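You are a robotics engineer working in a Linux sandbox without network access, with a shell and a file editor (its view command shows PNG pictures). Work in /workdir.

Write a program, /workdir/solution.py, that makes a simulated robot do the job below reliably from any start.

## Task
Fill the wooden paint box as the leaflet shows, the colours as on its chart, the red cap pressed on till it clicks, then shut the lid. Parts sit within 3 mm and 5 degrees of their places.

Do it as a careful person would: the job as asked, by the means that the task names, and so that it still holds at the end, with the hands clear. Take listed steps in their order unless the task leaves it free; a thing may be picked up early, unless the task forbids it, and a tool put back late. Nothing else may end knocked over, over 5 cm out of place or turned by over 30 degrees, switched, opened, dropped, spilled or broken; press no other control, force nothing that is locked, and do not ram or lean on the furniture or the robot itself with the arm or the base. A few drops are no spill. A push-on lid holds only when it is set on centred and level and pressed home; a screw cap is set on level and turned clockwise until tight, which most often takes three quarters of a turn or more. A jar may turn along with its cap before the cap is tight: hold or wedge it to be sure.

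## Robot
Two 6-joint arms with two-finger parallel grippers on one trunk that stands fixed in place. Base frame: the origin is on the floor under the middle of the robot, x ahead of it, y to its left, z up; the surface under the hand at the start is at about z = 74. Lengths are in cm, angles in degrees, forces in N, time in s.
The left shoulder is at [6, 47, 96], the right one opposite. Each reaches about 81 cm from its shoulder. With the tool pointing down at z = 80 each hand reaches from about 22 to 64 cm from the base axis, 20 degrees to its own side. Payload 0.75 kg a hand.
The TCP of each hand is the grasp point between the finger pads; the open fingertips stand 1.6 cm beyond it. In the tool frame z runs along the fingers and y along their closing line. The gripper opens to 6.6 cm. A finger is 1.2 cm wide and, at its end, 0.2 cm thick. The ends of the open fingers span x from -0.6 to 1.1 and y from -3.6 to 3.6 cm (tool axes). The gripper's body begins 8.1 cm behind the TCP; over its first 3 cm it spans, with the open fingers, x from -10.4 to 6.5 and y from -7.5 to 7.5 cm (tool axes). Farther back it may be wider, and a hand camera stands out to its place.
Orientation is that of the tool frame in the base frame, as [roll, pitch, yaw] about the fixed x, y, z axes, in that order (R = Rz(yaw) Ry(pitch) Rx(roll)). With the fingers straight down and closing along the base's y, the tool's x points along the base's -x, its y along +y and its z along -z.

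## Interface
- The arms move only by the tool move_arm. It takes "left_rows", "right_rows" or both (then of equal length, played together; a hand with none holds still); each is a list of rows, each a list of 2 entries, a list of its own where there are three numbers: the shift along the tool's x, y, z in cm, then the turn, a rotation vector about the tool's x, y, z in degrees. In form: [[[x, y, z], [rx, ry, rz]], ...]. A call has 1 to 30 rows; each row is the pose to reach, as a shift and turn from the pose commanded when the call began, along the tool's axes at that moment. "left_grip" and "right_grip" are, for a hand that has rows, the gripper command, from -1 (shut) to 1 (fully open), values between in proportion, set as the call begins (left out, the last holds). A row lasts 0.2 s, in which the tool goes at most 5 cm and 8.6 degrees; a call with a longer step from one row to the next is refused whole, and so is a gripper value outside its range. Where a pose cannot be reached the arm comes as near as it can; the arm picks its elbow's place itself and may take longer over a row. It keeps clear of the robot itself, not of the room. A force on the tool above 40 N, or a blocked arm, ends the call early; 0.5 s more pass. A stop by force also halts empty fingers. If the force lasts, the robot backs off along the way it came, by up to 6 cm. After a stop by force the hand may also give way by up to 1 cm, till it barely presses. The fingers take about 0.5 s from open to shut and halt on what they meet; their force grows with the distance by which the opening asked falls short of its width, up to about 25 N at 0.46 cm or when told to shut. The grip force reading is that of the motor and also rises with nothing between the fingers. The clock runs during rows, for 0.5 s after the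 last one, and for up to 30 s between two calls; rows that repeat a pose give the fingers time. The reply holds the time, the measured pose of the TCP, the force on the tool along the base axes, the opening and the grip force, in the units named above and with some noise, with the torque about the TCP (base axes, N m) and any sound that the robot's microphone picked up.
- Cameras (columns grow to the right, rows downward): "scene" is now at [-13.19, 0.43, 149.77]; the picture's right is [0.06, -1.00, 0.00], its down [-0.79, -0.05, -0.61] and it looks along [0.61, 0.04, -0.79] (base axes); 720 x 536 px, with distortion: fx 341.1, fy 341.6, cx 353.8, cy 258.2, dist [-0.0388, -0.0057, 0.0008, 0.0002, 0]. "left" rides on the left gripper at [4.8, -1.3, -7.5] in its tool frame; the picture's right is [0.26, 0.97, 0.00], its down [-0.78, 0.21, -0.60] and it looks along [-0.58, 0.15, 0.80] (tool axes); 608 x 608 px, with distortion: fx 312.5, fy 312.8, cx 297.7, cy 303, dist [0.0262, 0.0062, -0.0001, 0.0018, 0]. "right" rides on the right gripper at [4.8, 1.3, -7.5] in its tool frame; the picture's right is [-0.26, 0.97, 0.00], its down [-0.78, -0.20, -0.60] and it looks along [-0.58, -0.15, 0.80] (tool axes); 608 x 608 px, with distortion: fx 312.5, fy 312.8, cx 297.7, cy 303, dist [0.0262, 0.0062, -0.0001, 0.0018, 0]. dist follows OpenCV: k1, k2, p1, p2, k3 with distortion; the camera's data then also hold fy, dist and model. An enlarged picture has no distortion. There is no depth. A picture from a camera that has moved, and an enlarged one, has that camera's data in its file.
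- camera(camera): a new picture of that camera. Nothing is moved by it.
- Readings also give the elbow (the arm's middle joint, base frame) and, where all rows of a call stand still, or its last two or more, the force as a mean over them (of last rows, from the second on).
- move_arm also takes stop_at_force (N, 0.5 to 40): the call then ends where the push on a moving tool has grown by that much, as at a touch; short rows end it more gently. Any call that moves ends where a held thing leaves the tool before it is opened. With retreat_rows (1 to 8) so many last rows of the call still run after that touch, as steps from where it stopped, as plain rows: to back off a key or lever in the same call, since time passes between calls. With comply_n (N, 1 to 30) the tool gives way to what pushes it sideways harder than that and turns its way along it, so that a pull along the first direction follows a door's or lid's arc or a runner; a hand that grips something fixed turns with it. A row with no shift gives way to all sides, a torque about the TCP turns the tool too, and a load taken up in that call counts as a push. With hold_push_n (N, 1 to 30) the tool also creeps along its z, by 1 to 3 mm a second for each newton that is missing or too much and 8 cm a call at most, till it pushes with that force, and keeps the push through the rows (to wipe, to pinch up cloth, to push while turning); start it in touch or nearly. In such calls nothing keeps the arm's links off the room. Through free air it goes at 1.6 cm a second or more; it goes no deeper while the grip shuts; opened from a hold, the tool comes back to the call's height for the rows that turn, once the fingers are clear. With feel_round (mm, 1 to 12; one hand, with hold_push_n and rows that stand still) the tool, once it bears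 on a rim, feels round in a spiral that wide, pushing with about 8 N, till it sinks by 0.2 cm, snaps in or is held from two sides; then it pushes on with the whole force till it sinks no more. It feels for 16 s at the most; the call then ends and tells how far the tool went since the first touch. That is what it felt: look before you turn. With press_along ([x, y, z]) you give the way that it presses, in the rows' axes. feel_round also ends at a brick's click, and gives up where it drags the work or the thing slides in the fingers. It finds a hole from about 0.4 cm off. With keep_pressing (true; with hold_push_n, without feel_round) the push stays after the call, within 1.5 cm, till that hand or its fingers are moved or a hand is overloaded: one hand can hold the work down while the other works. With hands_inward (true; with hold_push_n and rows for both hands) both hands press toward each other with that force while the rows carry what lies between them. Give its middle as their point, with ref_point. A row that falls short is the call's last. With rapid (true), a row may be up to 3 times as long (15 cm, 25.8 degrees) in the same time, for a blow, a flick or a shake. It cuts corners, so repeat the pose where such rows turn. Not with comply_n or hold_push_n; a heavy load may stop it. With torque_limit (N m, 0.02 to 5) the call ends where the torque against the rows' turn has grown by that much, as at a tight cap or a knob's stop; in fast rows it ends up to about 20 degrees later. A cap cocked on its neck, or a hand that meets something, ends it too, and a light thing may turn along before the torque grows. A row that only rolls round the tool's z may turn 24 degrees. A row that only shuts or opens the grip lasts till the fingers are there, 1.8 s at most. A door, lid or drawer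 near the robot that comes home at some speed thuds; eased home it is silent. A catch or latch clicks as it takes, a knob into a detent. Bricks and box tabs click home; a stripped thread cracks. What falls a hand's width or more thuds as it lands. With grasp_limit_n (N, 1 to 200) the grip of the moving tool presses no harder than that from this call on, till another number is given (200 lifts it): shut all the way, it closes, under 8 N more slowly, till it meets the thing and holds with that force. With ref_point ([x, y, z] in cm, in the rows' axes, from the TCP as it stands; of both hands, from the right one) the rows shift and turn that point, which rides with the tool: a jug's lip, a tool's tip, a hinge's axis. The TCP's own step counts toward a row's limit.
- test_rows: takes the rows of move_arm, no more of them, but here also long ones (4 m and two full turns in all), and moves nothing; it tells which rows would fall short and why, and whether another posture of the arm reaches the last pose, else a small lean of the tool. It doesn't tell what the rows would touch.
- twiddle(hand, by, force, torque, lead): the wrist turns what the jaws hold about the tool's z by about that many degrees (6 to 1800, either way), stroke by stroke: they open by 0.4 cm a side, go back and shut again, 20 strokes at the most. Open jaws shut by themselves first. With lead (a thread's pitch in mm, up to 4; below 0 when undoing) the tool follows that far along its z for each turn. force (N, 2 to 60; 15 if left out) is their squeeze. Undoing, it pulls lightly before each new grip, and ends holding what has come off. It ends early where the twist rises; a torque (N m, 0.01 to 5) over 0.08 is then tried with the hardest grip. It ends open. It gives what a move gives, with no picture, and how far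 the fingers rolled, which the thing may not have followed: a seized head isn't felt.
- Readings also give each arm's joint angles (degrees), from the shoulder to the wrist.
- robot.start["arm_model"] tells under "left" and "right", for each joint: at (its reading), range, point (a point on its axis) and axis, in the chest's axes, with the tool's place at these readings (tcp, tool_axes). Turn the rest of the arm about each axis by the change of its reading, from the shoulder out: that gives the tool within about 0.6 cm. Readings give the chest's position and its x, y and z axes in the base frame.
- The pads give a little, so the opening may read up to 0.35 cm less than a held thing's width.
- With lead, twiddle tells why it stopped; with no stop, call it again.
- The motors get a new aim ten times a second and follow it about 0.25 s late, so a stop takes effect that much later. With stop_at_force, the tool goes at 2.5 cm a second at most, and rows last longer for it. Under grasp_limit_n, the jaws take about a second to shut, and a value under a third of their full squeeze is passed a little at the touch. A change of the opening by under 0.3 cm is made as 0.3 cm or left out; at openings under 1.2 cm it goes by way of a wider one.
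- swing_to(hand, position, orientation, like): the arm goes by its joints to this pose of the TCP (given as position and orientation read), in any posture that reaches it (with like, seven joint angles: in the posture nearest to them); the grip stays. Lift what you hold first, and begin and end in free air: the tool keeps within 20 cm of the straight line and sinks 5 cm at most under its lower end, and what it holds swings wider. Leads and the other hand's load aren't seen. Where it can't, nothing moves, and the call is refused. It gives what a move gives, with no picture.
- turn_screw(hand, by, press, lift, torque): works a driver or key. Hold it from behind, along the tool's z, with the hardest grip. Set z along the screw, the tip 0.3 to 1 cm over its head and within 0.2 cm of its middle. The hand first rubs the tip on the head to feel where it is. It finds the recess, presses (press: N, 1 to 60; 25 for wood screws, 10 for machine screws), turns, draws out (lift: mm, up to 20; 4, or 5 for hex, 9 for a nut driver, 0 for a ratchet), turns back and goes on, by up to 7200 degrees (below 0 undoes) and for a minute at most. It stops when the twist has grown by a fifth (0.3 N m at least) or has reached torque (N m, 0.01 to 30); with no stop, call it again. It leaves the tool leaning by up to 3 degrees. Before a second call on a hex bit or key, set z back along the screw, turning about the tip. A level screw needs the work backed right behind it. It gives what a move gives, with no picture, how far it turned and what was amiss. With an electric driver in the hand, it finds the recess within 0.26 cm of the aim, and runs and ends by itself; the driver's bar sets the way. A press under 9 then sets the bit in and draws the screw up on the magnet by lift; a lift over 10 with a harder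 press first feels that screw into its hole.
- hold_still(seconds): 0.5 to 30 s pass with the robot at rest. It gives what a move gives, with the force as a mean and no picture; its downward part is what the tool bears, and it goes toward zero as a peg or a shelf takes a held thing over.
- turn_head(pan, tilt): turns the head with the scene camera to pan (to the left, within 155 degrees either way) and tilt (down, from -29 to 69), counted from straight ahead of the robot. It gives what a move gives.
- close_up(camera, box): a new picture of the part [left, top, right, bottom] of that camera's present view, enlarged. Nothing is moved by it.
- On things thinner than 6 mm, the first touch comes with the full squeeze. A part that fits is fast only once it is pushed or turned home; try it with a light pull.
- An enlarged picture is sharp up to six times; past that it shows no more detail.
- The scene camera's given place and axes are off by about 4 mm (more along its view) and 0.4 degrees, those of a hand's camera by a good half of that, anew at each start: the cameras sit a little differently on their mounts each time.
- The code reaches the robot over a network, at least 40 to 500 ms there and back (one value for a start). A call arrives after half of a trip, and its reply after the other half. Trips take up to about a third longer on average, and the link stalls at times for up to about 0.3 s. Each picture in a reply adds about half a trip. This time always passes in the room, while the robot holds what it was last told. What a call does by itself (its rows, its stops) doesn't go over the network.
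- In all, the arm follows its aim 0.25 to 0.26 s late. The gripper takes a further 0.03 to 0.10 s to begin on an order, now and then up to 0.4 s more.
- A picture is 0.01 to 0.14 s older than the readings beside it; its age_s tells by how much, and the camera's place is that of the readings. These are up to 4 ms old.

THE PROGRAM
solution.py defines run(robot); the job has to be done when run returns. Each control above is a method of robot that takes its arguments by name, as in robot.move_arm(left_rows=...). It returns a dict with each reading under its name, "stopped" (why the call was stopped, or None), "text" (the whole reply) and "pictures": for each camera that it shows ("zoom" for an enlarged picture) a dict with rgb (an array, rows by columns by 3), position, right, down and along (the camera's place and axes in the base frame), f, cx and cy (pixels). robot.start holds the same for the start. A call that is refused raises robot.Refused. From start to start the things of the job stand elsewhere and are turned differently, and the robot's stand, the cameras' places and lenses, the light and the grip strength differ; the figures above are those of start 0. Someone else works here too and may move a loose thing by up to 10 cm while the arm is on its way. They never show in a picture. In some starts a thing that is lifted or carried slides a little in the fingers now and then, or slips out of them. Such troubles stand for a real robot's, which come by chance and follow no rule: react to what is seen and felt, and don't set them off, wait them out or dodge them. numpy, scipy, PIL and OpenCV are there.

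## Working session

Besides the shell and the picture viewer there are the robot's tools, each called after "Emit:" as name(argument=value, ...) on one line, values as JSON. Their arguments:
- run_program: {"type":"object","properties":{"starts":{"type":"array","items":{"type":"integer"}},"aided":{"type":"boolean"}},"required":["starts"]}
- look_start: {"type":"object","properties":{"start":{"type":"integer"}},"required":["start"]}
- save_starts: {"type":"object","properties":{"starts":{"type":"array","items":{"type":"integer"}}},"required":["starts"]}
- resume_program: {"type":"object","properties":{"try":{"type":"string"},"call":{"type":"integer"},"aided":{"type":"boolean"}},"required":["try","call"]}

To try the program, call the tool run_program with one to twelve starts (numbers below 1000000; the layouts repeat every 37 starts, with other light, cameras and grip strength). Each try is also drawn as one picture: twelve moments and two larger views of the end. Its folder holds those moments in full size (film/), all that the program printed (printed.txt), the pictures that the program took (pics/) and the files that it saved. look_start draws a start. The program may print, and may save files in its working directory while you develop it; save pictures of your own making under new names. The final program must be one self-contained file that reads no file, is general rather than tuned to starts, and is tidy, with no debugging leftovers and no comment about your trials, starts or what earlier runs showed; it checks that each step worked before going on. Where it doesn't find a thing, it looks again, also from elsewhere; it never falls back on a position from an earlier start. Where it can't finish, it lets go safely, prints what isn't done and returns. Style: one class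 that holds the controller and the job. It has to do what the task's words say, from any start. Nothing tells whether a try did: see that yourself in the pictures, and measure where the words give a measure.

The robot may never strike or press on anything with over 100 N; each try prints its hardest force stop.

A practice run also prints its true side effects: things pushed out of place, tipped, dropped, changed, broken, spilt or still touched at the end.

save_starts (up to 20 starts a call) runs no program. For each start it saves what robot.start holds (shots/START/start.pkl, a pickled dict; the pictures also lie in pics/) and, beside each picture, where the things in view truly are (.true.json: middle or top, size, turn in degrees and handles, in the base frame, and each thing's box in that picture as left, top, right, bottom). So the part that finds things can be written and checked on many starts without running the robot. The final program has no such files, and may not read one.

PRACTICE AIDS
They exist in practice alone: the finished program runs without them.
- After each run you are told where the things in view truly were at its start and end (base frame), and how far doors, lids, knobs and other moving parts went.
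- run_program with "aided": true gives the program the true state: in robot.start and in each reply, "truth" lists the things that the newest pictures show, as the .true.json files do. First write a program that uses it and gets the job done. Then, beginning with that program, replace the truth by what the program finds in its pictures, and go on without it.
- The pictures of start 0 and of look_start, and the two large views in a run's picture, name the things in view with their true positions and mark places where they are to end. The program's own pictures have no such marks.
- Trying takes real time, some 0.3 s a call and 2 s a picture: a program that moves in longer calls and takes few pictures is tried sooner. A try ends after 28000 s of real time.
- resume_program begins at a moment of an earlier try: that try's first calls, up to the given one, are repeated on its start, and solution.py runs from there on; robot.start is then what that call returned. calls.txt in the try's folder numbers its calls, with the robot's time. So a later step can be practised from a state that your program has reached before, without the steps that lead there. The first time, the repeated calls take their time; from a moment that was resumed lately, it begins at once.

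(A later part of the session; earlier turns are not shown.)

```bash
cd /workdir && wc -l src/*.py && cat src/60_job.py
```

```text
    53 src/00_head.py
   184 src/10_geom.py
   283 src/20_fit.py
   126 src/30_models.py
   263 src/40_parts.py
  1143 src/60_job.py
  2052 total
class PaintBoxJob:
    """The controller of both arms, and the job. A step that can't go on raises RuntimeError."""

    def __init__(self, robot):
        self.robot = robot
        self.state = dict(robot.start)
        self.random = np.random.default_rng(0)
        self.lenses = {camera: view_of(picture) for camera, picture in robot.start['pictures'].items()}
        self.arms = {hand: Record(errors=np.zeros(len(ERROR_SPREAD)), mount=np.eye(4), aim=None, trim=np.zeros(6),
                                  camera=inv(self.reading(hand)) @ self.lenses[hand].pose,
                                  synced=False, astir=False, load=None, grasp=None) for hand in HANDS}
        self.box = None
        self.home = None
        self.lid = LID_OPEN
        self.room = None
        self.poses = {}
        self.placed = []
        self.refuted = []
        self.setbacks = 0
        self.clicked = False

    # Readings and pictures.

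    def call(self, control, **arguments):
        try:
            self.state.update(getattr(self.robot, control)(**arguments))
        except self.robot.Refused as refusal:
            raise RuntimeError(f'{control} was refused: {refusal}') from None
        self.clicked |= any(sound in self.state['text'].partition('heard')[2] for sound in ('click', 'snap'))
        return self.state

    def reading(self, hand):
        axes = Rotation.from_euler('xyz', self.state[f'{hand}_orientation'], degrees=True)
        return pose(self.state[f'{hand}_position'], axes.as_matrix())

    def angles(self, hand, T=None):
        """The joint readings now, or those at which the tool truly has the pose T."""
        return backward(hand, self.reading(hand)) if T is None else true_angles(hand, self.arms[hand].errors, T)

    def tool(self, hand):
        """Where the tool truly is."""
        return true_pose(hand, self.arms[hand].errors, self.angles(hand))

    def opening(self, hand):
        return self.state[f'{hand}_width']

    def lens(self, hand, tool):
        """A hand's camera as it stands with the tool at this pose."""
        arm = self.arms[hand]
        return altered(self.lenses[hand], pose=tool @ arm.mount @ arm.camera)

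    def look(self, camera, points=None):
        """A new picture with the camera's true pose, enlarged on the points if some are given."""
        if camera in HANDS and self.arms[camera].astir:
            self.call('hold_still', seconds=2.0 if self.angles(camera)[2] < STRETCHED else 0.5)
            self.arms[camera].astir = False
        if points is None:
            view = view_of(self.call('camera', camera=camera)['pictures'][camera])
        else:
            lens = self.lens(camera, self.tool(camera)) if camera in HANDS else self.lenses[camera]
            size = np.array(lens.image.shape[1::-1])
            uv = np.clip(pixels(lens, points), 0, size)
            half = size / 2 * np.clip((np.ptp(uv, axis=0) / size).max(), 1 / 6, 0.99)
            middle = np.clip((uv.min(0) + uv.max(0)) / 2, half, size - half)
            box = [int(edge) for edge in np.r_[middle - half, middle + half]]
            view = view_of(self.call('close_up', camera=camera, box=box)['pictures']['zoom'])
        view.cast = self.lenses[camera].cast
        if camera in HANDS:
            arm = self.arms[camera]
            view.angles = backward(camera, view.pose @ inv(arm.camera))
            view.tool = true_pose(camera, arm.errors, view.angles)
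            view.pose = view.tool @ arm.mount @ arm.camera
            view.hidden = mask_of(view, finger_shapes(view.tool, self.opening(camera)))
        return view

    # Moving.

    def sync(self, hand):
        """Makes the commanded pose a known one; the hand is in free air."""
        arm, q = self.arms[hand], self.angles(hand)
        arm.aim = forward(hand, q - droop(q)[0])
        self.call('swing_to', hand=hand, position=arm.aim[:3, 3].tolist(), like=list(self.state[f'{hand}_joint angles']),
                  orientation=Rotation.from_matrix(arm.aim[:3, :3]).as_euler('xyz', degrees=True).tolist())
        arm.synced = True

    def send(self, hand, aims, opening=None, **options):
        """Plays commanded poses; tells why the arm stopped early, if it did."""
        arm = self.arms[hand]
        arm.astir = True
        rows = [T for A, B in zip([arm.aim] + aims, aims) for T in between(A, B, 4.8, 8.2)]
        if opening is not None:
            options[f'{hand}_grip'] = float(np.clip(2 * opening / FULL_OPENING - 1, -1, 1))
        for first in range(0, len(rows), 30):
            steps = [inv(arm.aim) @ T for T in rows[first:first + 30]]
            options[f'{hand}_rows'] = [[T[:3, 3].tolist(), rotvec(T).tolist()] for T in steps]
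            stopped = self.call('move_arm', **options)['stopped']
            arm.synced &= 'out of reach' not in self.state['text']
            if stopped:
                arm.aim, arm.synced = self.reading(hand), False
                break
            arm.aim = rows[first:first + 30][-1]
        if arm.load and self.opening(hand) < 0.5 * min(PARTS[arm.load].size):
            name, arm.load = arm.load, None
            self.poses[name] = self.tool(hand) @ inv(arm.grasp)
            raise RuntimeError(f'the {name} slipped out of the fingers')
        return stopped

    def play(self, hand, poses, pushes=None, **options):
        """Takes the true tool through the poses, allowing for the joints' droop and friction."""
        arm, q = self.arms[hand], self.angles(hand)
        sense, aims = np.zeros(6), []
        for i, T in enumerate(poses):
            goal = self.angles(hand, T)
            if pushes is not None:
                goal = goal + give(hand, goal, pushes[i])
            sense = np.where(np.abs(goal - q) > 0.04, np.clip((goal - q) / 0.15, -1, 1), sense)
            sag, band = droop(goal)
            aims.append(forward(hand, goal - sag + sense * band + arm.trim))
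            q = goal
        return self.send(hand, aims, **options)

    def move(self, hand, T, step=2.5, **options):
        """Goes straight to a pose."""
        return self.play(hand, between(self.tool(hand), T, step, 2.2 * step), **options)

    def settle(self, hand, T, within=0.12, tries=4):
        """Brings the fingertips to a pose in free air by the readings; tells how far off they are."""
        arm = self.arms[hand]
        for attempt in range(tries + 1):
            error = inv(T) @ self.tool(hand)
            off = max(norm(carry(error, TIP) - TIP), 0.12 * norm(rotvec(error)))
            if off < within or attempt == tries or self.move(hand, T):
                return off
            arm.trim += np.clip(0.5 * (self.angles(hand, T) - self.angles(hand)), -0.3, 0.3)

    def grip(self, hand, opening, **options):
        """Opens or shuts the fingers where the hand is."""
        self.send(hand, [self.arms[hand].aim] * 3, opening, **options)
        return self.opening(hand)

    def part_blocks(self, *but):
        """The loose parts and those in the box, as blocks."""
        poses = {**self.poses, **{name: self.box @ seat_of(name) for name in self.placed}}
        return [(T, PARTS[name].size) for name, T in poses.items() if name not in but]

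    def obstacles(self, *but):
        """The plinth, the box's deck and lid and the parts, as blocks."""
        blocks = [plinth()] + self.part_blocks(*but)
        if self.box is not None:
            blocks += lid_walls(self.box, self.lid) + box_blocks(self.box)[:1] * ('deck' not in but)
        return blocks

    def outline(self, hand):
        """Points on the gripper and on what it holds, in the tool frame."""
        arm = self.arms[hand]
        points = list(gripper_points(self.opening(hand)))
        if arm.load:
            points.append(carry(inv(arm.grasp), hull_points(PARTS[arm.load].size)))
        return np.vstack(points)

    def free_run(self, hand, path, points, blocks, margin, start=None, spare=1.0):
        """How many of these poses the arm can pass smoothly, with the points clear of the blocks."""
        last = start
        for done, T in enumerate(path):
            q = self.angles(hand, T)
            if (slack(q) < spare or last is not None and np.abs(q - last).max() > 40
                    or gap(np.vstack([carry(T, points), forearm_points(hand, q)]), blocks) < margin):
                return done
            last = q
        return len(path)

    def route(self, hand, goal, floor):
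        """A free way up, across with nothing lower than the floor, and down to the goal."""
        start, points, blocks = self.tool(hand), self.outline(hand), self.obstacles(self.arms[hand].load)
        margin = 0.7 if self.arms[hand].errors.any() else 2.5
        near_start, near_goal = (min(margin, gap(carry(T, points), blocks) - 0.15) for T in (start, goal))
        spare = min(0.0, slack(self.angles(hand)) - 0.5)
        middle = (start[:2, 3] + goal[:2, 3]) / 2
        vias = [None] + list(middle + self.random.uniform((-22, -18), (8, 18), (40, 2)))

        def length(option):
            rise, via, spin = option
            spots = np.array([start[:2, 3]] + [via] * (via is not None) + [goal[:2, 3]])
            over_floor = self.arms[hand].load is not None and via is not None and via[0] < self.room.front + 4
            return norm(np.diff(spots, axis=0)).sum() + 5 * rise + 0.01 * abs(spin) + 100 * over_floor

        options = [(rise, via, spin) for rise in (0, 1, 3, 8, 14, 20) for via in vias for spin in (0, 360, -360)]
        for rise, via, spin in sorted(options, key=length):
            a, b = (drawn_in(hand, raised(T, max(0, floor + rise - carry(T, points)[:, 2].min()))) for T in (start, goal))
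            path = [start]
            for leg, room in ((between(start, a), near_start),
                              ([drawn_in(hand, T) for T in sweep(a, b, via, spin)], min(near_start, near_goal)),
                              (between(b, goal), near_goal)):
                if self.free_run(hand, leg, points, blocks, room, self.angles(hand, path[-1]), spare) < len(leg):
                    break
                path += leg
            else:
                return path[1:]
        raise RuntimeError(f'the {hand} arm has no free way')

    def travel(self, hand, goal, floor=TABLE + 5, **options):
        """Goes to a pose by a free way."""
        arm = self.arms[hand]
        if not arm.synced:
            self.sync(hand)
        arm.trim[:] = 0
        stopped = self.play(hand, self.route(hand, goal, floor), **options)
        if stopped:
            raise RuntimeError(f'the {hand} arm was stopped on its way: {stopped}')
        if not arm.synced:
            self.sync(hand)

    def park(self, hand):
        """Takes an arm out of the scene camera's view and out of the other arm's way."""
        goal = pose((27, -SENSE[hand] * 58, 101), leaning(180, -10))
        if norm(self.tool(hand)[:3, 3] - goal[:3, 3]) > 4:
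            self.travel(hand, goal, TABLE + 8)

    # Finding the box, and by it the arms' errors.

    def deck_model(self, step=0.25):
        """The edge model of the box's lower half with the parts that are in it."""
        def edges(eye):
            found = [deck_edges(eye, self.placed, step)]
            for name in self.placed:
                own = moved(seat_of(name), PARTS[name].edges(eye - seat_of(name)[:3, 3]))
                found.append(own[own[:, 2] > 0.1][::int(step / 0.05)])
            found = np.vstack(found)
            for name in self.placed:
                found = found[~behind(found[:, :3], eye, seat_of(name), PARTS[name].size, -0.15)]
            return found

        return edges

    def shift_box(self, box):
        """Notes that the box has a new pose, and with it the loose parts that lie on it."""
        self.poses = {name: box @ inv(self.box) @ T if self.over_box(T) else T for name, T in self.poses.items()}
        self.box = box

    def find_box(self):
        """Finds the box in the scene camera's view, with both arms out of the way."""
        for hand in HANDS:
            self.park(hand)
        for area in ((25, 70, -24, 20), (20, 75, -50, 0), (20, 75, 0, 50)):
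            view = self.look('scene', np.array([(x, y, DECK) for x in area[:2] for y in np.add(area[2:], (-8, 8))]))
            guesses = search(view, self.deck_model(0.7), area, DECK, np.arange(0, 360, 3), 4)
            fits = [fit(view, guess.pose, self.deck_model(), freedom(np.eye(4), (0.3, 0.3, 0), (0, 0, 2)))
                    for guess in guesses]
            best = max(fits, key=lambda found: found.count)
            if best.met > 0.45:
                return self.shift_box(best.pose)
        raise RuntimeError('the box is not to be seen')

    def viewpoints(self, hand, points, tries):
        """Tool poses above the lid's height, those from which most of the points show first."""
        options, body = [], np.vstack(gripper_points(FULL_OPENING))
        middle = np.r_[points.mean(0)[:2], DECK]
        for _ in range(tries):
            x, y, z, azimuth, lean, roll = self.random.uniform((-20, -20, 21, 0, -15, -20), (10, 20, 26, 360, 40, 20))
            T = pose(middle + (x, y, z), leaning(azimuth, lean) @ turn(X, roll))
            q = self.angles(hand, T)
            if slack(q) < 4 or abs(q[3]) > 70 or carry(T, body)[:, 2].min() < DECK + 18:
                continue
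            lens = self.lens(hand, T)
            uv = pixels(lens, points)
            free = inside(lens, uv, 30) & ((uv[:, 1] < 210) | (np.abs(uv[:, 0] - 304) < 90))
            free &= ~behind(points, lens.pose[:3, 3], *box_blocks(self.box)[1], 0.5)
            options.append(Record(pose=T, hand=hand, share=free.mean(), posture=q * (2, 1, 1, 1.5, 1.5, 0.7),
                                  distance=norm(lens.pose[:3, 3] - middle)))
        return sorted(options, key=lambda option: option.distance / 200 - option.share)

    def tour(self, hand, count):
        """Tool poses from which the deck shows, as unlike each other as may be."""
        options = self.viewpoints(hand, carry(self.box, deck_edges(20 * Z, step=1.5)[:, :3]), 4000)
        options = options[:max(4 * count, len(options) // 5)]
        chosen = options[:1]
        while len(chosen) < min(count, len(options)):
            chosen.append(max(options, key=lambda option: min(norm(option.posture - other.posture) for other in chosen)))
        return [option.pose for option in sorted(chosen, key=lambda option: option.posture[5])]

    def learn_errors(self, hand, views, box):
        """Learns how the camera sits by the fingers, and its colour cast and the arm's errors by views of the box.

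        The errors that the plainest views show help to make out the others. Tells whether enough views agree.
        """
        arm = self.arms[hand]
        fingers = [fit(altered(view, pose=arm.camera, hidden=0 * view.hidden), np.eye(4), finger_edges,
< truncated lines 296-858 >
...r push in (0.9, 1.8):
            glide((-0.15, bite, 1, push / 3, 0), (stop, bite + 0.05, 1, push, 0.5), 3)
            self.note('stage', name, hand, 'pushed', corner)
            off = glide((stop, bite + 0.15, 1, push, 1), (stop, full, 1, push, 4), 4)
            self.note('stage', name, hand, 'sunk', corner)
            miss = carry(off, low) - low
            if miss[2] < 0.2 + play:
                off = glide((stop, full, 0.9, 0.9, 4), (play, full, 0, 0.3, 4), 8)
                self.note('stage', name, hand, 'seat', corner)
                break
            if (miss * np.sign(way)).max() > stop + 0.25:
                break
        if miss[2] >= 0.2 + play or off[2, 3] > full / 2 + play:
            return False
        self.box = self.box @ pose(off[:3, 3] * (1, 1, 0) - play * way)
        if play > 0.1:
            self.settle(hand, tool(0, full - 0.3, 0), 0.08)
            glide((0, full - 0.1, 0, 0, 0), (0, full, 0, 0, 2), 2)
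        return True

    def insert(self, hand):
        """Puts the held part into its place, with another corner first if it doesn't go in."""
        arm, name = self.arms[hand], self.arms[hand].load
        options = self.corners(hand, name, arm.grasp)
        options = [corner for cost, corner in options if cost <= options[0][0] + 5]
        self.clicked &= name != 'cap'
        for turns, lower in ((0, 0), (0, 0.15), (1, 0.1), (2, 0.2)):
            if self.enter(hand, options[(turns + self.setbacks) % len(options)], lower):
                if name == 'cap':
                    self.press(hand, self.tool(hand), 24)
                elif name in COLOURS and width_in(PARTS[name], arm.grasp) < 3:
                    # Between two pans the fingers have room to open only near the top.
                    self.move(hand, raised(self.tool(hand), 0.3), 0.15)
                    self.note('stage', name, hand, 'lifted', options[0])
                return self.let_go(hand, 0.25)
            arm.trim[:] = 0
            self.move(hand, raised(self.tool(hand), 1.8), 0.6)
        raise RuntimeError(f'the {name} does not go into its place')

    def press(self, hand, T, most):
        """Presses down ever harder from a pose, till the cap clicks."""
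        for force in range(6, most + 1, 6):
            if self.clicked or self.play(hand, [T] * 3, [(less - force) * Z for less in (4, 2, 0)]):
                break
            self.note('press', 'cap', force, show(inv(T) @ self.tool(hand)), self.state[hand + '_contact_force'])

    def press_cap(self):
        """Presses the cap on with the shut fingertips."""
        cap, costs = PARTS['cap'], self.hold_costs('cap')
        side, azimuth, lean = np.unravel_index(costs.argmin(), costs.shape)
        hand, axes = HANDS[side], self.box @ grasp_of(cap, cap.azimuths[azimuth], LEANS[lean])
        self.park(HANDS[1 - side])
        self.travel(hand, tips_at(carry(self.box @ seat_of('cap'), (cap.size[2] + 3) * Z), axes), opening=FULL_OPENING)
        self.require_box(hand, self.look(hand), self.box @ seat_of('cap'), cap.size)
        top = tips_at(carry(self.box @ seat_of('cap'), cap.size[2] * Z), axes)
        self.grip(hand, 0, grasp_limit_n=200)
        self.settle(hand, raised(top, 1))
        self.move(hand, top, 0.4)
        self.press(hand, top, 36)
        self.move(hand, drawn_in(hand, raised(top, 3)), 1.0)

    def sits(self, view, name, least):
        """Whether a picture shows a part level in its place, its edges and colours matching at least this well."""
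        part, seat = PARTS[name], self.box @ seat_of(name)
        snug, *loose = (fit(view, seat, self.part_model(name, seat), leeway(part, *offs)) for offs in (
            ((0.04 + part.play, 0.08, 0.05), 0.4, 0.5), (0.1 + part.play, 3, 1.5), (0.15 + part.play, 10, 2)))
        found = max([snug] + [other for other in loose if other.met > snug.met + 0.1], key=lambda option: option.met)
        if name == 'pad':
            # On its edge the pad fits the pocket too, and shows the same colour.
            on_edge = seat @ resting(part, turn(Y, 90))
            rival = fit(view, on_edge, self.part_model(name, on_edge), leeway(part, (0.05, 0.08, 0.25), 2, 3))
            self.note('edge', name, 'rival %.2f' % rival.met)
            found = rival if rival.met > found.met + 0.05 else found
        self.note('seated', name, view, found, seat)
        self.note('snug', name, 'snug %.2f loose %.2f discord %.2f' % (snug.met, found.met, discord(view, part, seat)), show(inv(seat) @ found.pose))
        return found.met - discord(view, part, found.pose) > least and misfit(name, inv(seat) @ found.pose) < 0.22

    def seated(self, name, hand=None):
        """Looks whether a part sits in its place, with the given hand's camera or from a hand brought over it."""
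        seat, size = self.box @ seat_of(name), PARTS[name].size
        if norm(self.poses[name][:3, 3] - seat[:3, 3]) > 1.5:
            return False
        hand = hand or self.overlook(carry(seat, hull_points(np.add(size, (5, 5, 0)))))
        if hand is None:
            raise RuntimeError(f'the place of the {name} is out of sight')
        view = self.look_at(hand, seat, size, 3.5)
        self.require_box(hand, view, self.poses[name], size)
        return self.sits(view, name, 0.4)

    def free_hands(self):
        """Lifts the hands clear, and puts back whatever they still hold."""
        for hand, arm in self.arms.items():
            if self.tool(hand)[2, 3] < DECK + 5:
                arm.trim[:] = 0
                self.move(hand, drawn_in(hand, raised(self.tool(hand), 3)), 1.0)
        for hand, arm in self.arms.items():
            if arm.load:
                self.find_box()
                self.set_down(hand, self.poses[arm.load])

    def advance(self, name):
        """Takes a part one step on: into the box, or to a spot on the way. Tells whether it is in."""
        if self.seated(name):
            return True
        plan = self.approach(name)
        self.take(name, plan.hand, plan.grasp)
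        if plan.place is not None:
            self.set_down(plan.hand, plan.place)
            return False
        self.insert(plan.hand)
        return self.seated(name, plan.hand)

    def put_in(self, name):
        """Takes a part to its place in the box, and starts anew from wherever it is after a setback."""
        known, self.setbacks = name in self.poses, 0
        for _ in range(ATTEMPTS):
            try:
                if not known:
                    self.free_hands()
                    self.find_box()
                    self.fetch_box(3.5)
                    known = self.locate(name)
                if not known:
                    break
                if self.advance(name):
                    if name == 'cap' and not self.clicked:
                        self.press_cap()
                    self.placed.append(name)
                    del self.poses[name]
                    return
            except RuntimeError as setback:
                print(f'Trying again: {setback}.')
                self.note('ERR', name, setback)
                known, self.setbacks = False, self.setbacks + 1
        raise RuntimeError(f'the {name} could not be put in' if name in self.poses else f'the {name} is not to be seen')

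    # Shutting the lid.

    def lid_stroke(self, box, start, end):
        """The hand, and its poses in the box's frame, that best take the lid by its tab from one angle to another."""
        fingers, body = gripper_points(TAB_WIDTH)
        points = np.vstack([fingers[fingers[:, 2] < -0.5], body])
        angles = np.r_[np.arange(start, max(end, 10), -2), np.arange(min(start, max(end, 10)), end - 0.5, -0.4)]
        best = Record(merit=-np.inf, ease=0, hand=None)
        for hand, azimuth, first, last in product(HANDS, (270, 90), range(15, 80, 5), np.arange(20, 50 + end / 4, 5)):
            def hold(angle):
                return tab_hold(angle, azimuth, np.interp(angle, (end, start), (last, first)))

            ease, skew = 12, (abs(90 - start - first) + abs(90 - end - last)) / 10
            for angle in np.linspace(start, end, 5):
                T = box @ hold(angle)
                q = self.angles(hand, T)
                ease = min(ease, slack(q))
                if ease <= max(0, best.merit + skew):
                    break
                near = np.vstack([carry(T, points), forearm_points(hand, q)])
                ease = min(ease, 25 * gap(near, [plinth()] + box_blocks(box, angle)))
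            if ease > max(0, best.merit + skew):
                best = Record(merit=ease - skew, ease=ease, hand=hand, angles=angles, holds=[hold(a) for a in angles])
        return best

    def sight_lid(self, view, angles, off):
        """Measures the lid's angle, and by it the box's pose; tells whether the lid was seen near one of the angles."""
        tries = [(self.box @ lid_frame(angle), np.vstack([freedom(inv(lid_frame(angle)), (off, off, off / 3), (0, 0, 5 * off)),
                                                          freedom(np.eye(4), 0, (2, 0, 0))])) for angle in angles]
        found = best_fit(view, lid_edges, tries, 0.85)
        self.note('box', 'lid', view, found, tries[0][0])
        if found.met < 0.5:
            return False
        self.lid = np.degrees(np.arctan2(-found.pose[2, 1], found.pose[2, 2]))
        self.box = found.pose @ inv(lid_frame(self.lid))
        return True

    def find_lid(self):
        """Finds how far the lid is open; it stands high as long as the deck shows."""
        try:
            self.find_box()
            angles, off = np.arange(28, LID_OPEN + 1, 4), 0.05
        except RuntimeError:
            angles, off = np.arange(0, 45, 4), 0.4
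        view = self.look('scene', carry(self.box, hull_points((BOX_LENGTH + 3, BOX_WIDTH + 10, BOX_WIDTH))))
        if not self.sight_lid(view, angles, off):
            self.lid = np.clip(self.lid, angles[1], angles[-1])
        self.note('lid', 'angle', self.lid, show(self.box))

    def lower_lid(self, end, force):
        """Pinches the lid's tab lightly, so that it can turn between the fingers, and eases the lid down to an angle."""
        stroke = self.lid_stroke(self.box, self.lid, end)
        if stroke.hand is None:
            raise RuntimeError('the lid is out of reach')
        hand, first = stroke.hand, stroke.holds[0]
        self.park(HANDS[hand == 'left'])
        self.travel(hand, self.box @ first @ pose(-3.5 * Z), opening=FULL_OPENING)
        if not self.sight_lid(self.look(hand), [self.lid], 0.25):
            raise RuntimeError('the lid is not where it was')
        first = self.box @ lid_frame(self.lid) @ inv(lid_frame(stroke.angles[0])) @ first
        self.settle(hand, first @ pose(-2 * Z), 0.2)
        self.move(hand, first, 0.4)
        self.settle(hand, first, 0.15, 2)
        self.grip(hand, 0, grasp_limit_n=force)
        self.note('tab', hand, stroke.ease, self.opening(hand))
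        for done in range(1, len(stroke.holds), 10):
            poses = [self.box @ hold for hold in stroke.holds[done:done + 10]]
            if abs(self.opening(hand) - TAB_WIDTH) > 0.4 or self.play(hand, poses):
                break
            self.note('lid', hand, show(inv(poses[-1]) @ self.tool(hand)), self.opening(hand))
            self.lid = max(stroke.angles[done:done + 10][-1], 0)
        held = abs(self.opening(hand) - TAB_WIDTH) < 0.4
        self.move(hand, self.tool(hand))
        self.grip(hand, TAB_WIDTH + 2)
        self.move(hand, self.tool(hand) @ pose(-3.5 * Z), 1.0)
        if not held or self.lid > end + 1:
            raise RuntimeError('the tab got away from the fingers')

    def shut_lid(self):
        """Lowers the lid till it is seen to be shut, with a new pinch halfway, where it still stays up by itself."""
        for attempt in range(ATTEMPTS):
            try:
                for end in (LID_HALF, 0):
                    if self.lid > 1.2 * end:
                        self.lower_lid(end, min(10 + 4 * attempt, 22))
            except RuntimeError as setback:
                print(f'Trying again: {setback}.')
            self.find_lid()
            if self.lid < 2:
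                return
        raise RuntimeError('the lid does not shut')

    # The job.

    def prepare(self):
        """Learns the room and the arms, finds the parts and brings the box within reach."""
        self.find_box()
        self.survey_room()
        self.note('room', 'box', show(self.box), vars(self.room))
        for hand in HANDS:
            self.calibrate(hand)
        self.survey(ORDER)
        self.note('survey', 'missing', [name for name in ORDER if name not in self.poses])
        self.home = self.best_place()
        self.fetch_box(1.5)
        self.survey(ORDER)
        self.note('survey', 'missing', [name for name in ORDER if name not in self.poses])

    def review(self):
        """Looks the box over, and takes the parts that don't seem to sit in it off the list."""
        self.find_box()
        view = self.look('scene', carry(self.box, hull_points((BOX_LENGTH + 1, BOX_WIDTH + 1, 2))))
        for name in list(self.placed):
            if not (name == 'pot' and 'cap' in self.placed or self.sits(view, name, 0.45)):
                self.placed.remove(name)
                self.poses[name] = self.box @ seat_of(name)

    def fill(self, names):
        """Puts these parts in, in their order, then looks the box over and sees to those that don't sit in it."""
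        for again in (False, True, True):
            if again:
                self.review()
            if set(names) <= set(self.placed):
                return
            for name in names:
                if name not in self.placed and (name != 'cap' or 'pot' in self.placed):
                    try:
                        self.put_in(name)
                    except RuntimeError as failure:
                        print(f'Left for now: {failure}.')
                        self.free_hands()
                    self.note('done', name)

    def work(self):
        """Does the job; if it can't be finished, lets go and tells what is left."""
        try:
            self.prepare()
            self.note('done', 'ready')
            self.fill(ORDER[:ORDER.index('cap')])
            self.fill(ORDER)
            if len(self.placed) == len(ORDER):
                self.find_box()
                self.shut_lid()
        except RuntimeError as failure:
            print(f'Stopped: {failure}.')
        try:
            self.free_hands()
            for hand in HANDS:
                self.park(hand)
        except RuntimeError as failure:
            print(f'The hands could not be cleared: {failure}.')
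        left = [f'putting in the {name}' for name in ORDER if name not in self.placed]
        left += ['hearing the cap click'] * (not self.clicked) + ['shutting the lid'] * int(self.lid >= 2)
        print(f'Not done: {", ".join(left)}.' if left else 'The paint box is filled and shut.')


def run(robot):
    PaintBoxJob(robot).work()
```

```bash
cd /workdir && sed -n 290,580p src/60_job.py
```

```text
        if not mounts:
            return False
        middle = np.median(mounts, 0)
        mount, errors, sightings = inv(pose(middle[:3], turn(middle[3:]))), arm.errors, []

        def camera(view, errors):
            return true_pose(hand, errors, view.angles) @ mount @ arm.camera

        def misses(errors):
            poses = [inv(box) @ camera(view, errors) @ inv(view.pose) @ found.pose for view, found in sightings]
            return np.array([np.r_[T[:3, 3] / 0.08, rotvec(T) / 0.2] for T in poses])

        for attempt in range(6):
            off = 3 if sightings else 4 + 2 * attempt
            views = [altered(view, pose=camera(view, errors)) for view in views]
            fits = [fit(view, box, self.deck_model(), freedom(inv(box) @ view.tool, off / 7, off)) for view in views]
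            least = max(0.6, 0.85 * max(found.met for found in fits))
            sightings = [(view, found) for view, found in zip(views, fits) if found.met > least]
            if sightings:
                errors = least_squares(lambda e: np.r_[misses(e).ravel(), e / ERROR_SPREAD], errors,
                                       loss='soft_l1', f_scale=2).x
            agreeing = (np.abs(misses(errors)).reshape(-1, 6).max(1) < 3).sum()
            if agreeing == len(views):
                break
        self.note('calib', hand, off, agreeing, np.array([found.met for found in fits]), errors)
        if agreeing >= 5:
            arm.errors, arm.mount = errors, mount
            self.lenses[hand].cast = np.median([cast_of(view, found.pose) for view, found in sightings], 0)
        return agreeing >= 5

    def calibrate(self, hand):
        """Takes a hand round over the box till its views tell where the hand truly is."""
        for _ in range(4):
            box, views = self.box, []
            for T in self.tour(hand, 7):
                self.travel(hand, T, DECK + 18, opening=FULL_OPENING)
                views.append(self.look(hand))
            self.find_box()
            if shift_between(box, self.box) < 0.5 and self.learn_errors(hand, views, box):
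                return
        raise RuntimeError(f'the {hand} arm could not be calibrated')

    def sight_box(self, hand, view=None):
        """Corrects the box's pose from a hand's camera; tells whether the box was where it should be."""
        view = view or self.look(hand)
        near, whole = carry(inv(self.box) @ view.tool, TIP) * (1, 1, 0), self.deck_model(0.15)

        def model(eye):
            edges = whole(eye)
            return edges[norm(edges[:, :3] - near) < 10]

        tries = [(self.box, freedom(pose(near), (off, off, 0.2), (0.3, 0.3, 3.5 * off))) for off in (0.3, 0.6)]
        best = best_fit(view, model, tries, 0.85, 2.0)
        self.note('box', 'box', view, best, self.box)
        if best.met < 0.6 or best.count < 60:
            return False
        self.box = best.pose
        return True

    def require_box(self, hand, view, T, size):
        """Corrects the box's pose from a picture with a part before it, or else from a wider one."""
        for wider in (False, True):
            view = self.look(hand) if wider else view
            if self.sight_box(hand, masked(view, T, size)):
                return
        raise RuntimeError('the box is not where it was')

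    # Bringing the box within both arms' reach.

    def survey_room(self):
        """Finds the table's free stretch round the box: its front edge, its right and left limits."""
        view, scale = self.look('scene'), 3
        self.lenses['scene'].cast = cast = cast_of(view, self.box)
        x, y = self.box[:2, 3]
        points, image, _ = plan_view(view, (15, x + 14, y - 32, y + 32), TABLE, scale)
        flat_points, eye = points.reshape(-1, 3), view.pose[:3, 3]
        hidden = np.any([behind(flat_points, eye, *block, 1.2) for block in box_blocks(self.box)], 0)
        hidden = hidden.reshape(points.shape[:2])
        hue = np.log(cv2.medianBlur(image, 5) / cast + 8)
        hue -= hue.mean(2, keepdims=True)
        beside = cv2.dilate(hidden.astype(np.uint8), np.ones((5 * scale,) * 2)).astype(bool) & ~hidden
        colours = hue[beside][::5]
        mat = colours[(norm(colours[:, None] - colours[::5]) < 0.08).sum(1).argmax()]
        share = hue @ mat / (mat @ mat)
        free = (share > 0.5) & (norm(hue - share[..., None] * mat) < 0.6 * norm(mat))
        xs, ys = points[:, 0, 0], points[0, :, 1]
        rows = (free | hidden)[:, np.abs(ys - y) < 10].mean(1) > 0.6
        front = xs[np.convolve(rows, np.ones(2 * scale), 'valid').argmax()]
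        within = (xs > front + 3) & (xs < front + 30)
        taken = (~free & ~hidden)[within].mean(0) > 0.12
        right, left = ys[taken & (ys < y - 6)].max(initial=y - 25), ys[taken & (ys > y + 6)].min(initial=y + 25)
        self.room = Record(front=front, right=right, left=left)

    def in_room(self, x, y, yaw):
        """The box's pose nearest to this one that stands well on the table and clear of everything."""
        base, lid = (carry(T, hull_points(size)) for T, size in box_blocks(flat(0, 0, DECK, yaw)))
        points = np.vstack([base, lid])
        sides = points[points[:, 2] < DECK + 0.5, 1]
        low, high = self.room.right + 1 - sides.min(), self.room.left - 1 - sides.max()
        weight = (base.mean(0) + lid.mean(0)) / 2
        x = max(x, self.room.front + 9 - min(weight[0], 0), PLINTH_FRONT + 2 - points[points[:, 2] < PLINTH_TOP, 0].min())
        return flat(x, np.clip(y, low, high) if low < high else (low + high) / 2, DECK, yaw)

    def trouble_at(self, place, urgent):
        """How hard the rest of the job, and above all the urgent part, would be with the box at a place."""
        trial = copy(self)
        trial.box, trial.home, trial.poses, trial.placed = place, place, dict(self.poses), list(self.placed)
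        ease = min(trial.lid_stroke(place, *ends).ease for ends in ((LID_OPEN, LID_HALF), (LID_HALF, 0)))
        trouble = 20 * np.exp(-ease / 5) + 300 * (ease < 0.5) + 0.01 * abs(wrap(yaw_of(place) - yaw_of(self.box)))
        for name in sorted((name for name in ORDER if name in self.poses), key=lambda name: name != urgent):
            trouble += min(trial.plan(name).cost, 35) ** 2 / (2 if name == urgent else 15)
            trial.placed.append(name)
            del trial.poses[name]
        self.note('goal', 'box', place[:2, 3].round(1), round(yaw_of(place)), round(ease, 1), round(trouble, 1))
        return trouble

    def best_place(self, urgent=None):
        """The pose of the box, open toward the paints, in which the parts, the pockets and the lid are best reached."""
        places = []
        for yaw, y in product((-95, -110, -125), np.linspace(self.room.right, self.room.left, 3)):
            place = self.in_room(39.5, y, yaw)
            places += [place] * all(shift_between(place, other) > 2 for other in places)
        return min(places, key=lambda place: self.trouble_at(place, urgent))

    def box_path(self, overhang):
        """The poses through which the box slides home; it turns where it hangs little over the table's edge."""
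        here = flat(*self.box[:2, 3], DECK, yaw_of(self.box))
        spin = wrap(yaw_of(self.home) - yaw_of(here))
        yaws = yaw_of(here) + np.linspace(0, spin, int(abs(spin) / 5) + 2)
        extent = max(np.abs(turn(Z, yaw)[0, :2]) @ (BOX_LENGTH / 2, BOX_WIDTH / 2) for yaw in yaws)
        x = max(min(self.room.front + extent - overhang, here[0, 3]), self.home[0, 3])
        path = [here]
        for T in [self.in_room(x, self.home[1, 3], yaw) for yaw in yaws] + [self.home]:
            path += between(path[-1], T, 1.5)
        return path[1:]

    def best_stroke(self, path):
        """The hand and the hold that take the box farthest along the path, if there are any."""
        best, lid = None, box_blocks(np.eye(4))[1:]
        filling = [(seat_of(name), PARTS[name].size) for name in self.placed]
        for (x, y), azimuths, span in pinches():
            points = np.vstack(gripper_points(span + 1.6))
            for azimuth, lean, hand in product(azimuths, (-15, 0, 10, 20, 30, 38), HANDS):
                hold = tips_at((x, y, 0.45 * np.sin(np.radians(abs(lean))) - 0.6), leaning(azimuth, lean))
                if (gap(carry(hold, points), lid) < 1.0 or gap(carry(hold, points), filling) < 0.1
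                        or slack(self.angles(hand, raised(self.box @ hold, 4))) < 1):
                    continue
                done, last = -1, None
                for box in [self.box] + path:
                    if not self.free_run(hand, [box @ hold], points, [plinth(), box_blocks(box)[1]], 1.0, last):
                        break
                    done, last = done + 1, self.angles(hand, box @ hold)
                merit = done - 0.2 * np.hypot(x, y - 3) - 0.04 * abs(lean - 10)
                if done > 0 and (best is None or merit > best.merit):
                    best = Record(merit=merit, hand=hand, hold=hold, span=span, path=path[:done])
        return best

    def slide_box(self, stroke):
        """Takes hold of the box and slides it along a stroke."""
        hand, hold, arm = stroke.hand, stroke.hold, self.arms[stroke.hand]
        planned = self.box
        self.travel(hand, raised(self.box @ hold, 3.5), opening=min(stroke.span + 1.8, FULL_OPENING))
        if not self.sight_box(hand) or shift_between(planned, self.box) > 1.5:
            return
        self.settle(hand, raised(self.box @ hold, 1.0), 0.2)
        self.move(hand, self.box @ hold, 0.5)
        self.settle(hand, self.box @ hold, 0.15, 2)
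        self.note('stroke', hand, hold[:3, 3], carry(hold, TIP), stroke.span, len(stroke.path))
        if abs(self.grip(hand, 0, grasp_limit_n=200) - stroke.span) < 0.5:
            hold, done = raised(inv(self.box) @ self.tool(hand), 0.15), 0
            for _ in range(len(stroke.path)):
                lag = shift_between(self.tool(hand), stroke.path[max(done - 1, 0)] @ hold)
                if done == len(stroke.path) and lag < 0.8:
                    break
                onward = stroke.path[done:done + 2] if lag < 3 else []
                done += len(onward)
                poses = [box @ hold for box in onward or stroke.path[done - 1:done]]
                stopped = self.play(hand, poses)
                self.note('slide', hand, done, 'lag %.1f' % lag, self.angles(hand, poses[-1]) - self.angles(hand), arm.trim, self.opening(hand), self.state[hand + '_contact_force'], show(inv(poses[-1]) @ self.tool(hand)))
                if stopped or abs(self.opening(hand) - stroke.span) > 0.6:
                    break
                behind_by = self.angles(hand, poses[-1]) - self.angles(hand)
                arm.trim = np.clip(arm.trim + 0.5 * behind_by, -MOST_TRIM, MOST_TRIM)
        arm.trim[:] = 0
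        self.shift_box(self.tool(hand) @ inv(hold))
        self.move(hand, self.tool(hand))
        self.grip(hand, stroke.span + 1.2)
        self.move(hand, drawn_in(hand, raised(self.tool(hand), 3)), 1)

    def fetch_box(self, play):
        """Slides the box home, where both arms can work in it, unless it is there but for some play."""
        for attempt in range(ATTEMPTS):
            off = inv(self.home) @ self.box
            if max(norm(off[:2, 3]), abs(yaw_of(off)) / 4) < play + 0.2 * attempt:
                return
            stroke = self.best_stroke(self.box_path(2.5 + 0.7 * attempt))
            if stroke is None:
                continue
            try:
                self.slide_box(stroke)
            except RuntimeError as setback:
                print(f'Trying again: {setback}.')
                self.free_hands()
            self.find_box()
            self.note('got', 'box', show(self.box), show(self.home))
        self.home = self.box

    # Finding the parts.

    def assign(self, tiles, names, tumbled, decoys):
        """Notes where parts lie: those that stand upright and show plainly, or any that may be made out."""
        pans = [name for name in names if name in COLOURS]
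        for group in [pans] * bool(pans) + [[name] for name in reversed(names) if name not in pans]:
            part = ANY_PAN if len(group) > 1 else PARTS[group[0]]
            rests = attitudes(part) + askew(part) if tumbled else [np.eye(4)]
            least = 0.45 if len(rests) > 1 else 0.35 if tumbled else 0.68
            taken = self.part_blocks(*group) + decoys
            found = [seen for rest in rests for seen in sightings(tiles, part, rest, len(group) + 3, taken)]
            options = [(seen.merit - 2 * discord(seen.view, PARTS[name], seen.pose), name, seen)
                       for name, seen in product(group, found)]
            self.note('merit', group, options)
            chosen = {}
            for merit, name, seen in sorted(options, key=lambda option: -option[0]):
                if merit > least and name not in chosen and all(norm(seen.spot - spot) > 2 for spot in chosen.values()):
                    chosen[name] = seen.spot
                    self.poses[name] = self.grounded(seen.pose, seen.view.pose[:3, 3])

    def spot(self, tiles, wanted, decoys=(), tumbled=True):
        """Finds the wanted parts in tiles, and tells whether it found all.

        The other pans are found anew, so that none is taken for another.
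        """
        pans = [name for name in COLOURS if name in self.poses and name not in wanted and set(wanted) & set(COLOURS)]
        self.assign(tiles, wanted + pans, False, list(decoys))
        if tumbled:
            self.assign(tiles, [name for name in wanted if name not in self.poses], True, list(decoys))
        return all(name in self.poses for name in wanted)

    def over_box(self, T):
        return (np.abs(carry(inv(self.box), T[:3, 3])[:2]) < (BOX_LENGTH / 2, BOX_WIDTH / 2)).all()

    def grounded(self, T, eye):
        """A pose as it is seen from the eye, brought up along the line of sight if it lies on the box."""
        sight = eye - T[:3, 3]
        lifted = pose(sight * (BOX_HEIGHT - 0.8) / sight[2]) @ T
        return lifted if self.over_box(lifted) else T

    def part_model(self, name, T):
        """The edge model of a part that lies at T, without what the deck hides of it."""
        def edges(eye):
            found = PARTS[name].edges(eye)
            points, eye = (carry(inv(self.box) @ T, p) for p in (found[:, :3], eye))
            passing = (points + (eye - points) * (points[:, 2:] / (points[:, 2:] - eye[2])))[:, :2]
            x, y, length, width = POCKETS.get(name, POCKETS['pot'])
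            through = (np.abs(passing - (x, y)) < (length / 2 - 0.05, width / 2 - 0.05)).all(1)
            return found[(points[:, 2] > 0.1) | through & (PARTS[name].period == 360)]

        return edges if self.over_box(T) else PARTS[name].edges

    def cells(self, size):
        """Splits the mat into cells (front, back, right, left) of at most this size."""
        room = self.room
        xs, ys = (np.linspace(low, high, int((high - low) / size) + 2)
                  for low, high in ((room.front - 3, room.front + 35), (room.right - 35, room.left + 32)))
        return [(*x, *y) for x, y in product(zip(xs, xs[1:]), zip(ys, ys[1:]))]

    def tile(self, camera, cell):
        """A picture of a cell, with what the lid hides marked in it."""
        view = self.look(camera, np.array(list(product(np.add(cell[:2], (-3, 3)), np.add(cell[2:], (-3, 3)), [DECK]))))
        return masked(view, *box_blocks(self.box)[1]), cell

    def survey(self, names, decoys=(), tumbled=True):
        """Looks for parts all over the mat with the scene camera; tells whether it found all."""
        for hand in HANDS:
            self.park(hand)
        return self.spot([self.tile('scene', cell) for cell in self.cells(27)], names, decoys, tumbled)

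    def overlook(self, points):
        """Takes the hand that gets the best view of the points over them, and gives that hand, if any."""
        options = [option for hand in HANDS for option in self.viewpoints(hand, points, 600)[:1]]
        best = max(options, key=lambda option: option.share, default=None)
        if best is None or best.share < 0.3:
            return None
        self.park(HANDS[best.hand == 'left'])
        self.travel(best.hand, best.pose, TABLE + 8, opening=FULL_OPENING)
        return best.hand

    def scout(self, name, cell, decoys):
        """Looks for a part in a cell with a hand's camera; tells whether it found it."""
        hand = self.overlook(np.array(list(product(np.linspace(*cell[:2], 4), np.linspace(*cell[2:], 4), [DECK]))))
        return hand is not None and self.spot([self.tile(hand, cell)], [name], decoys)
```

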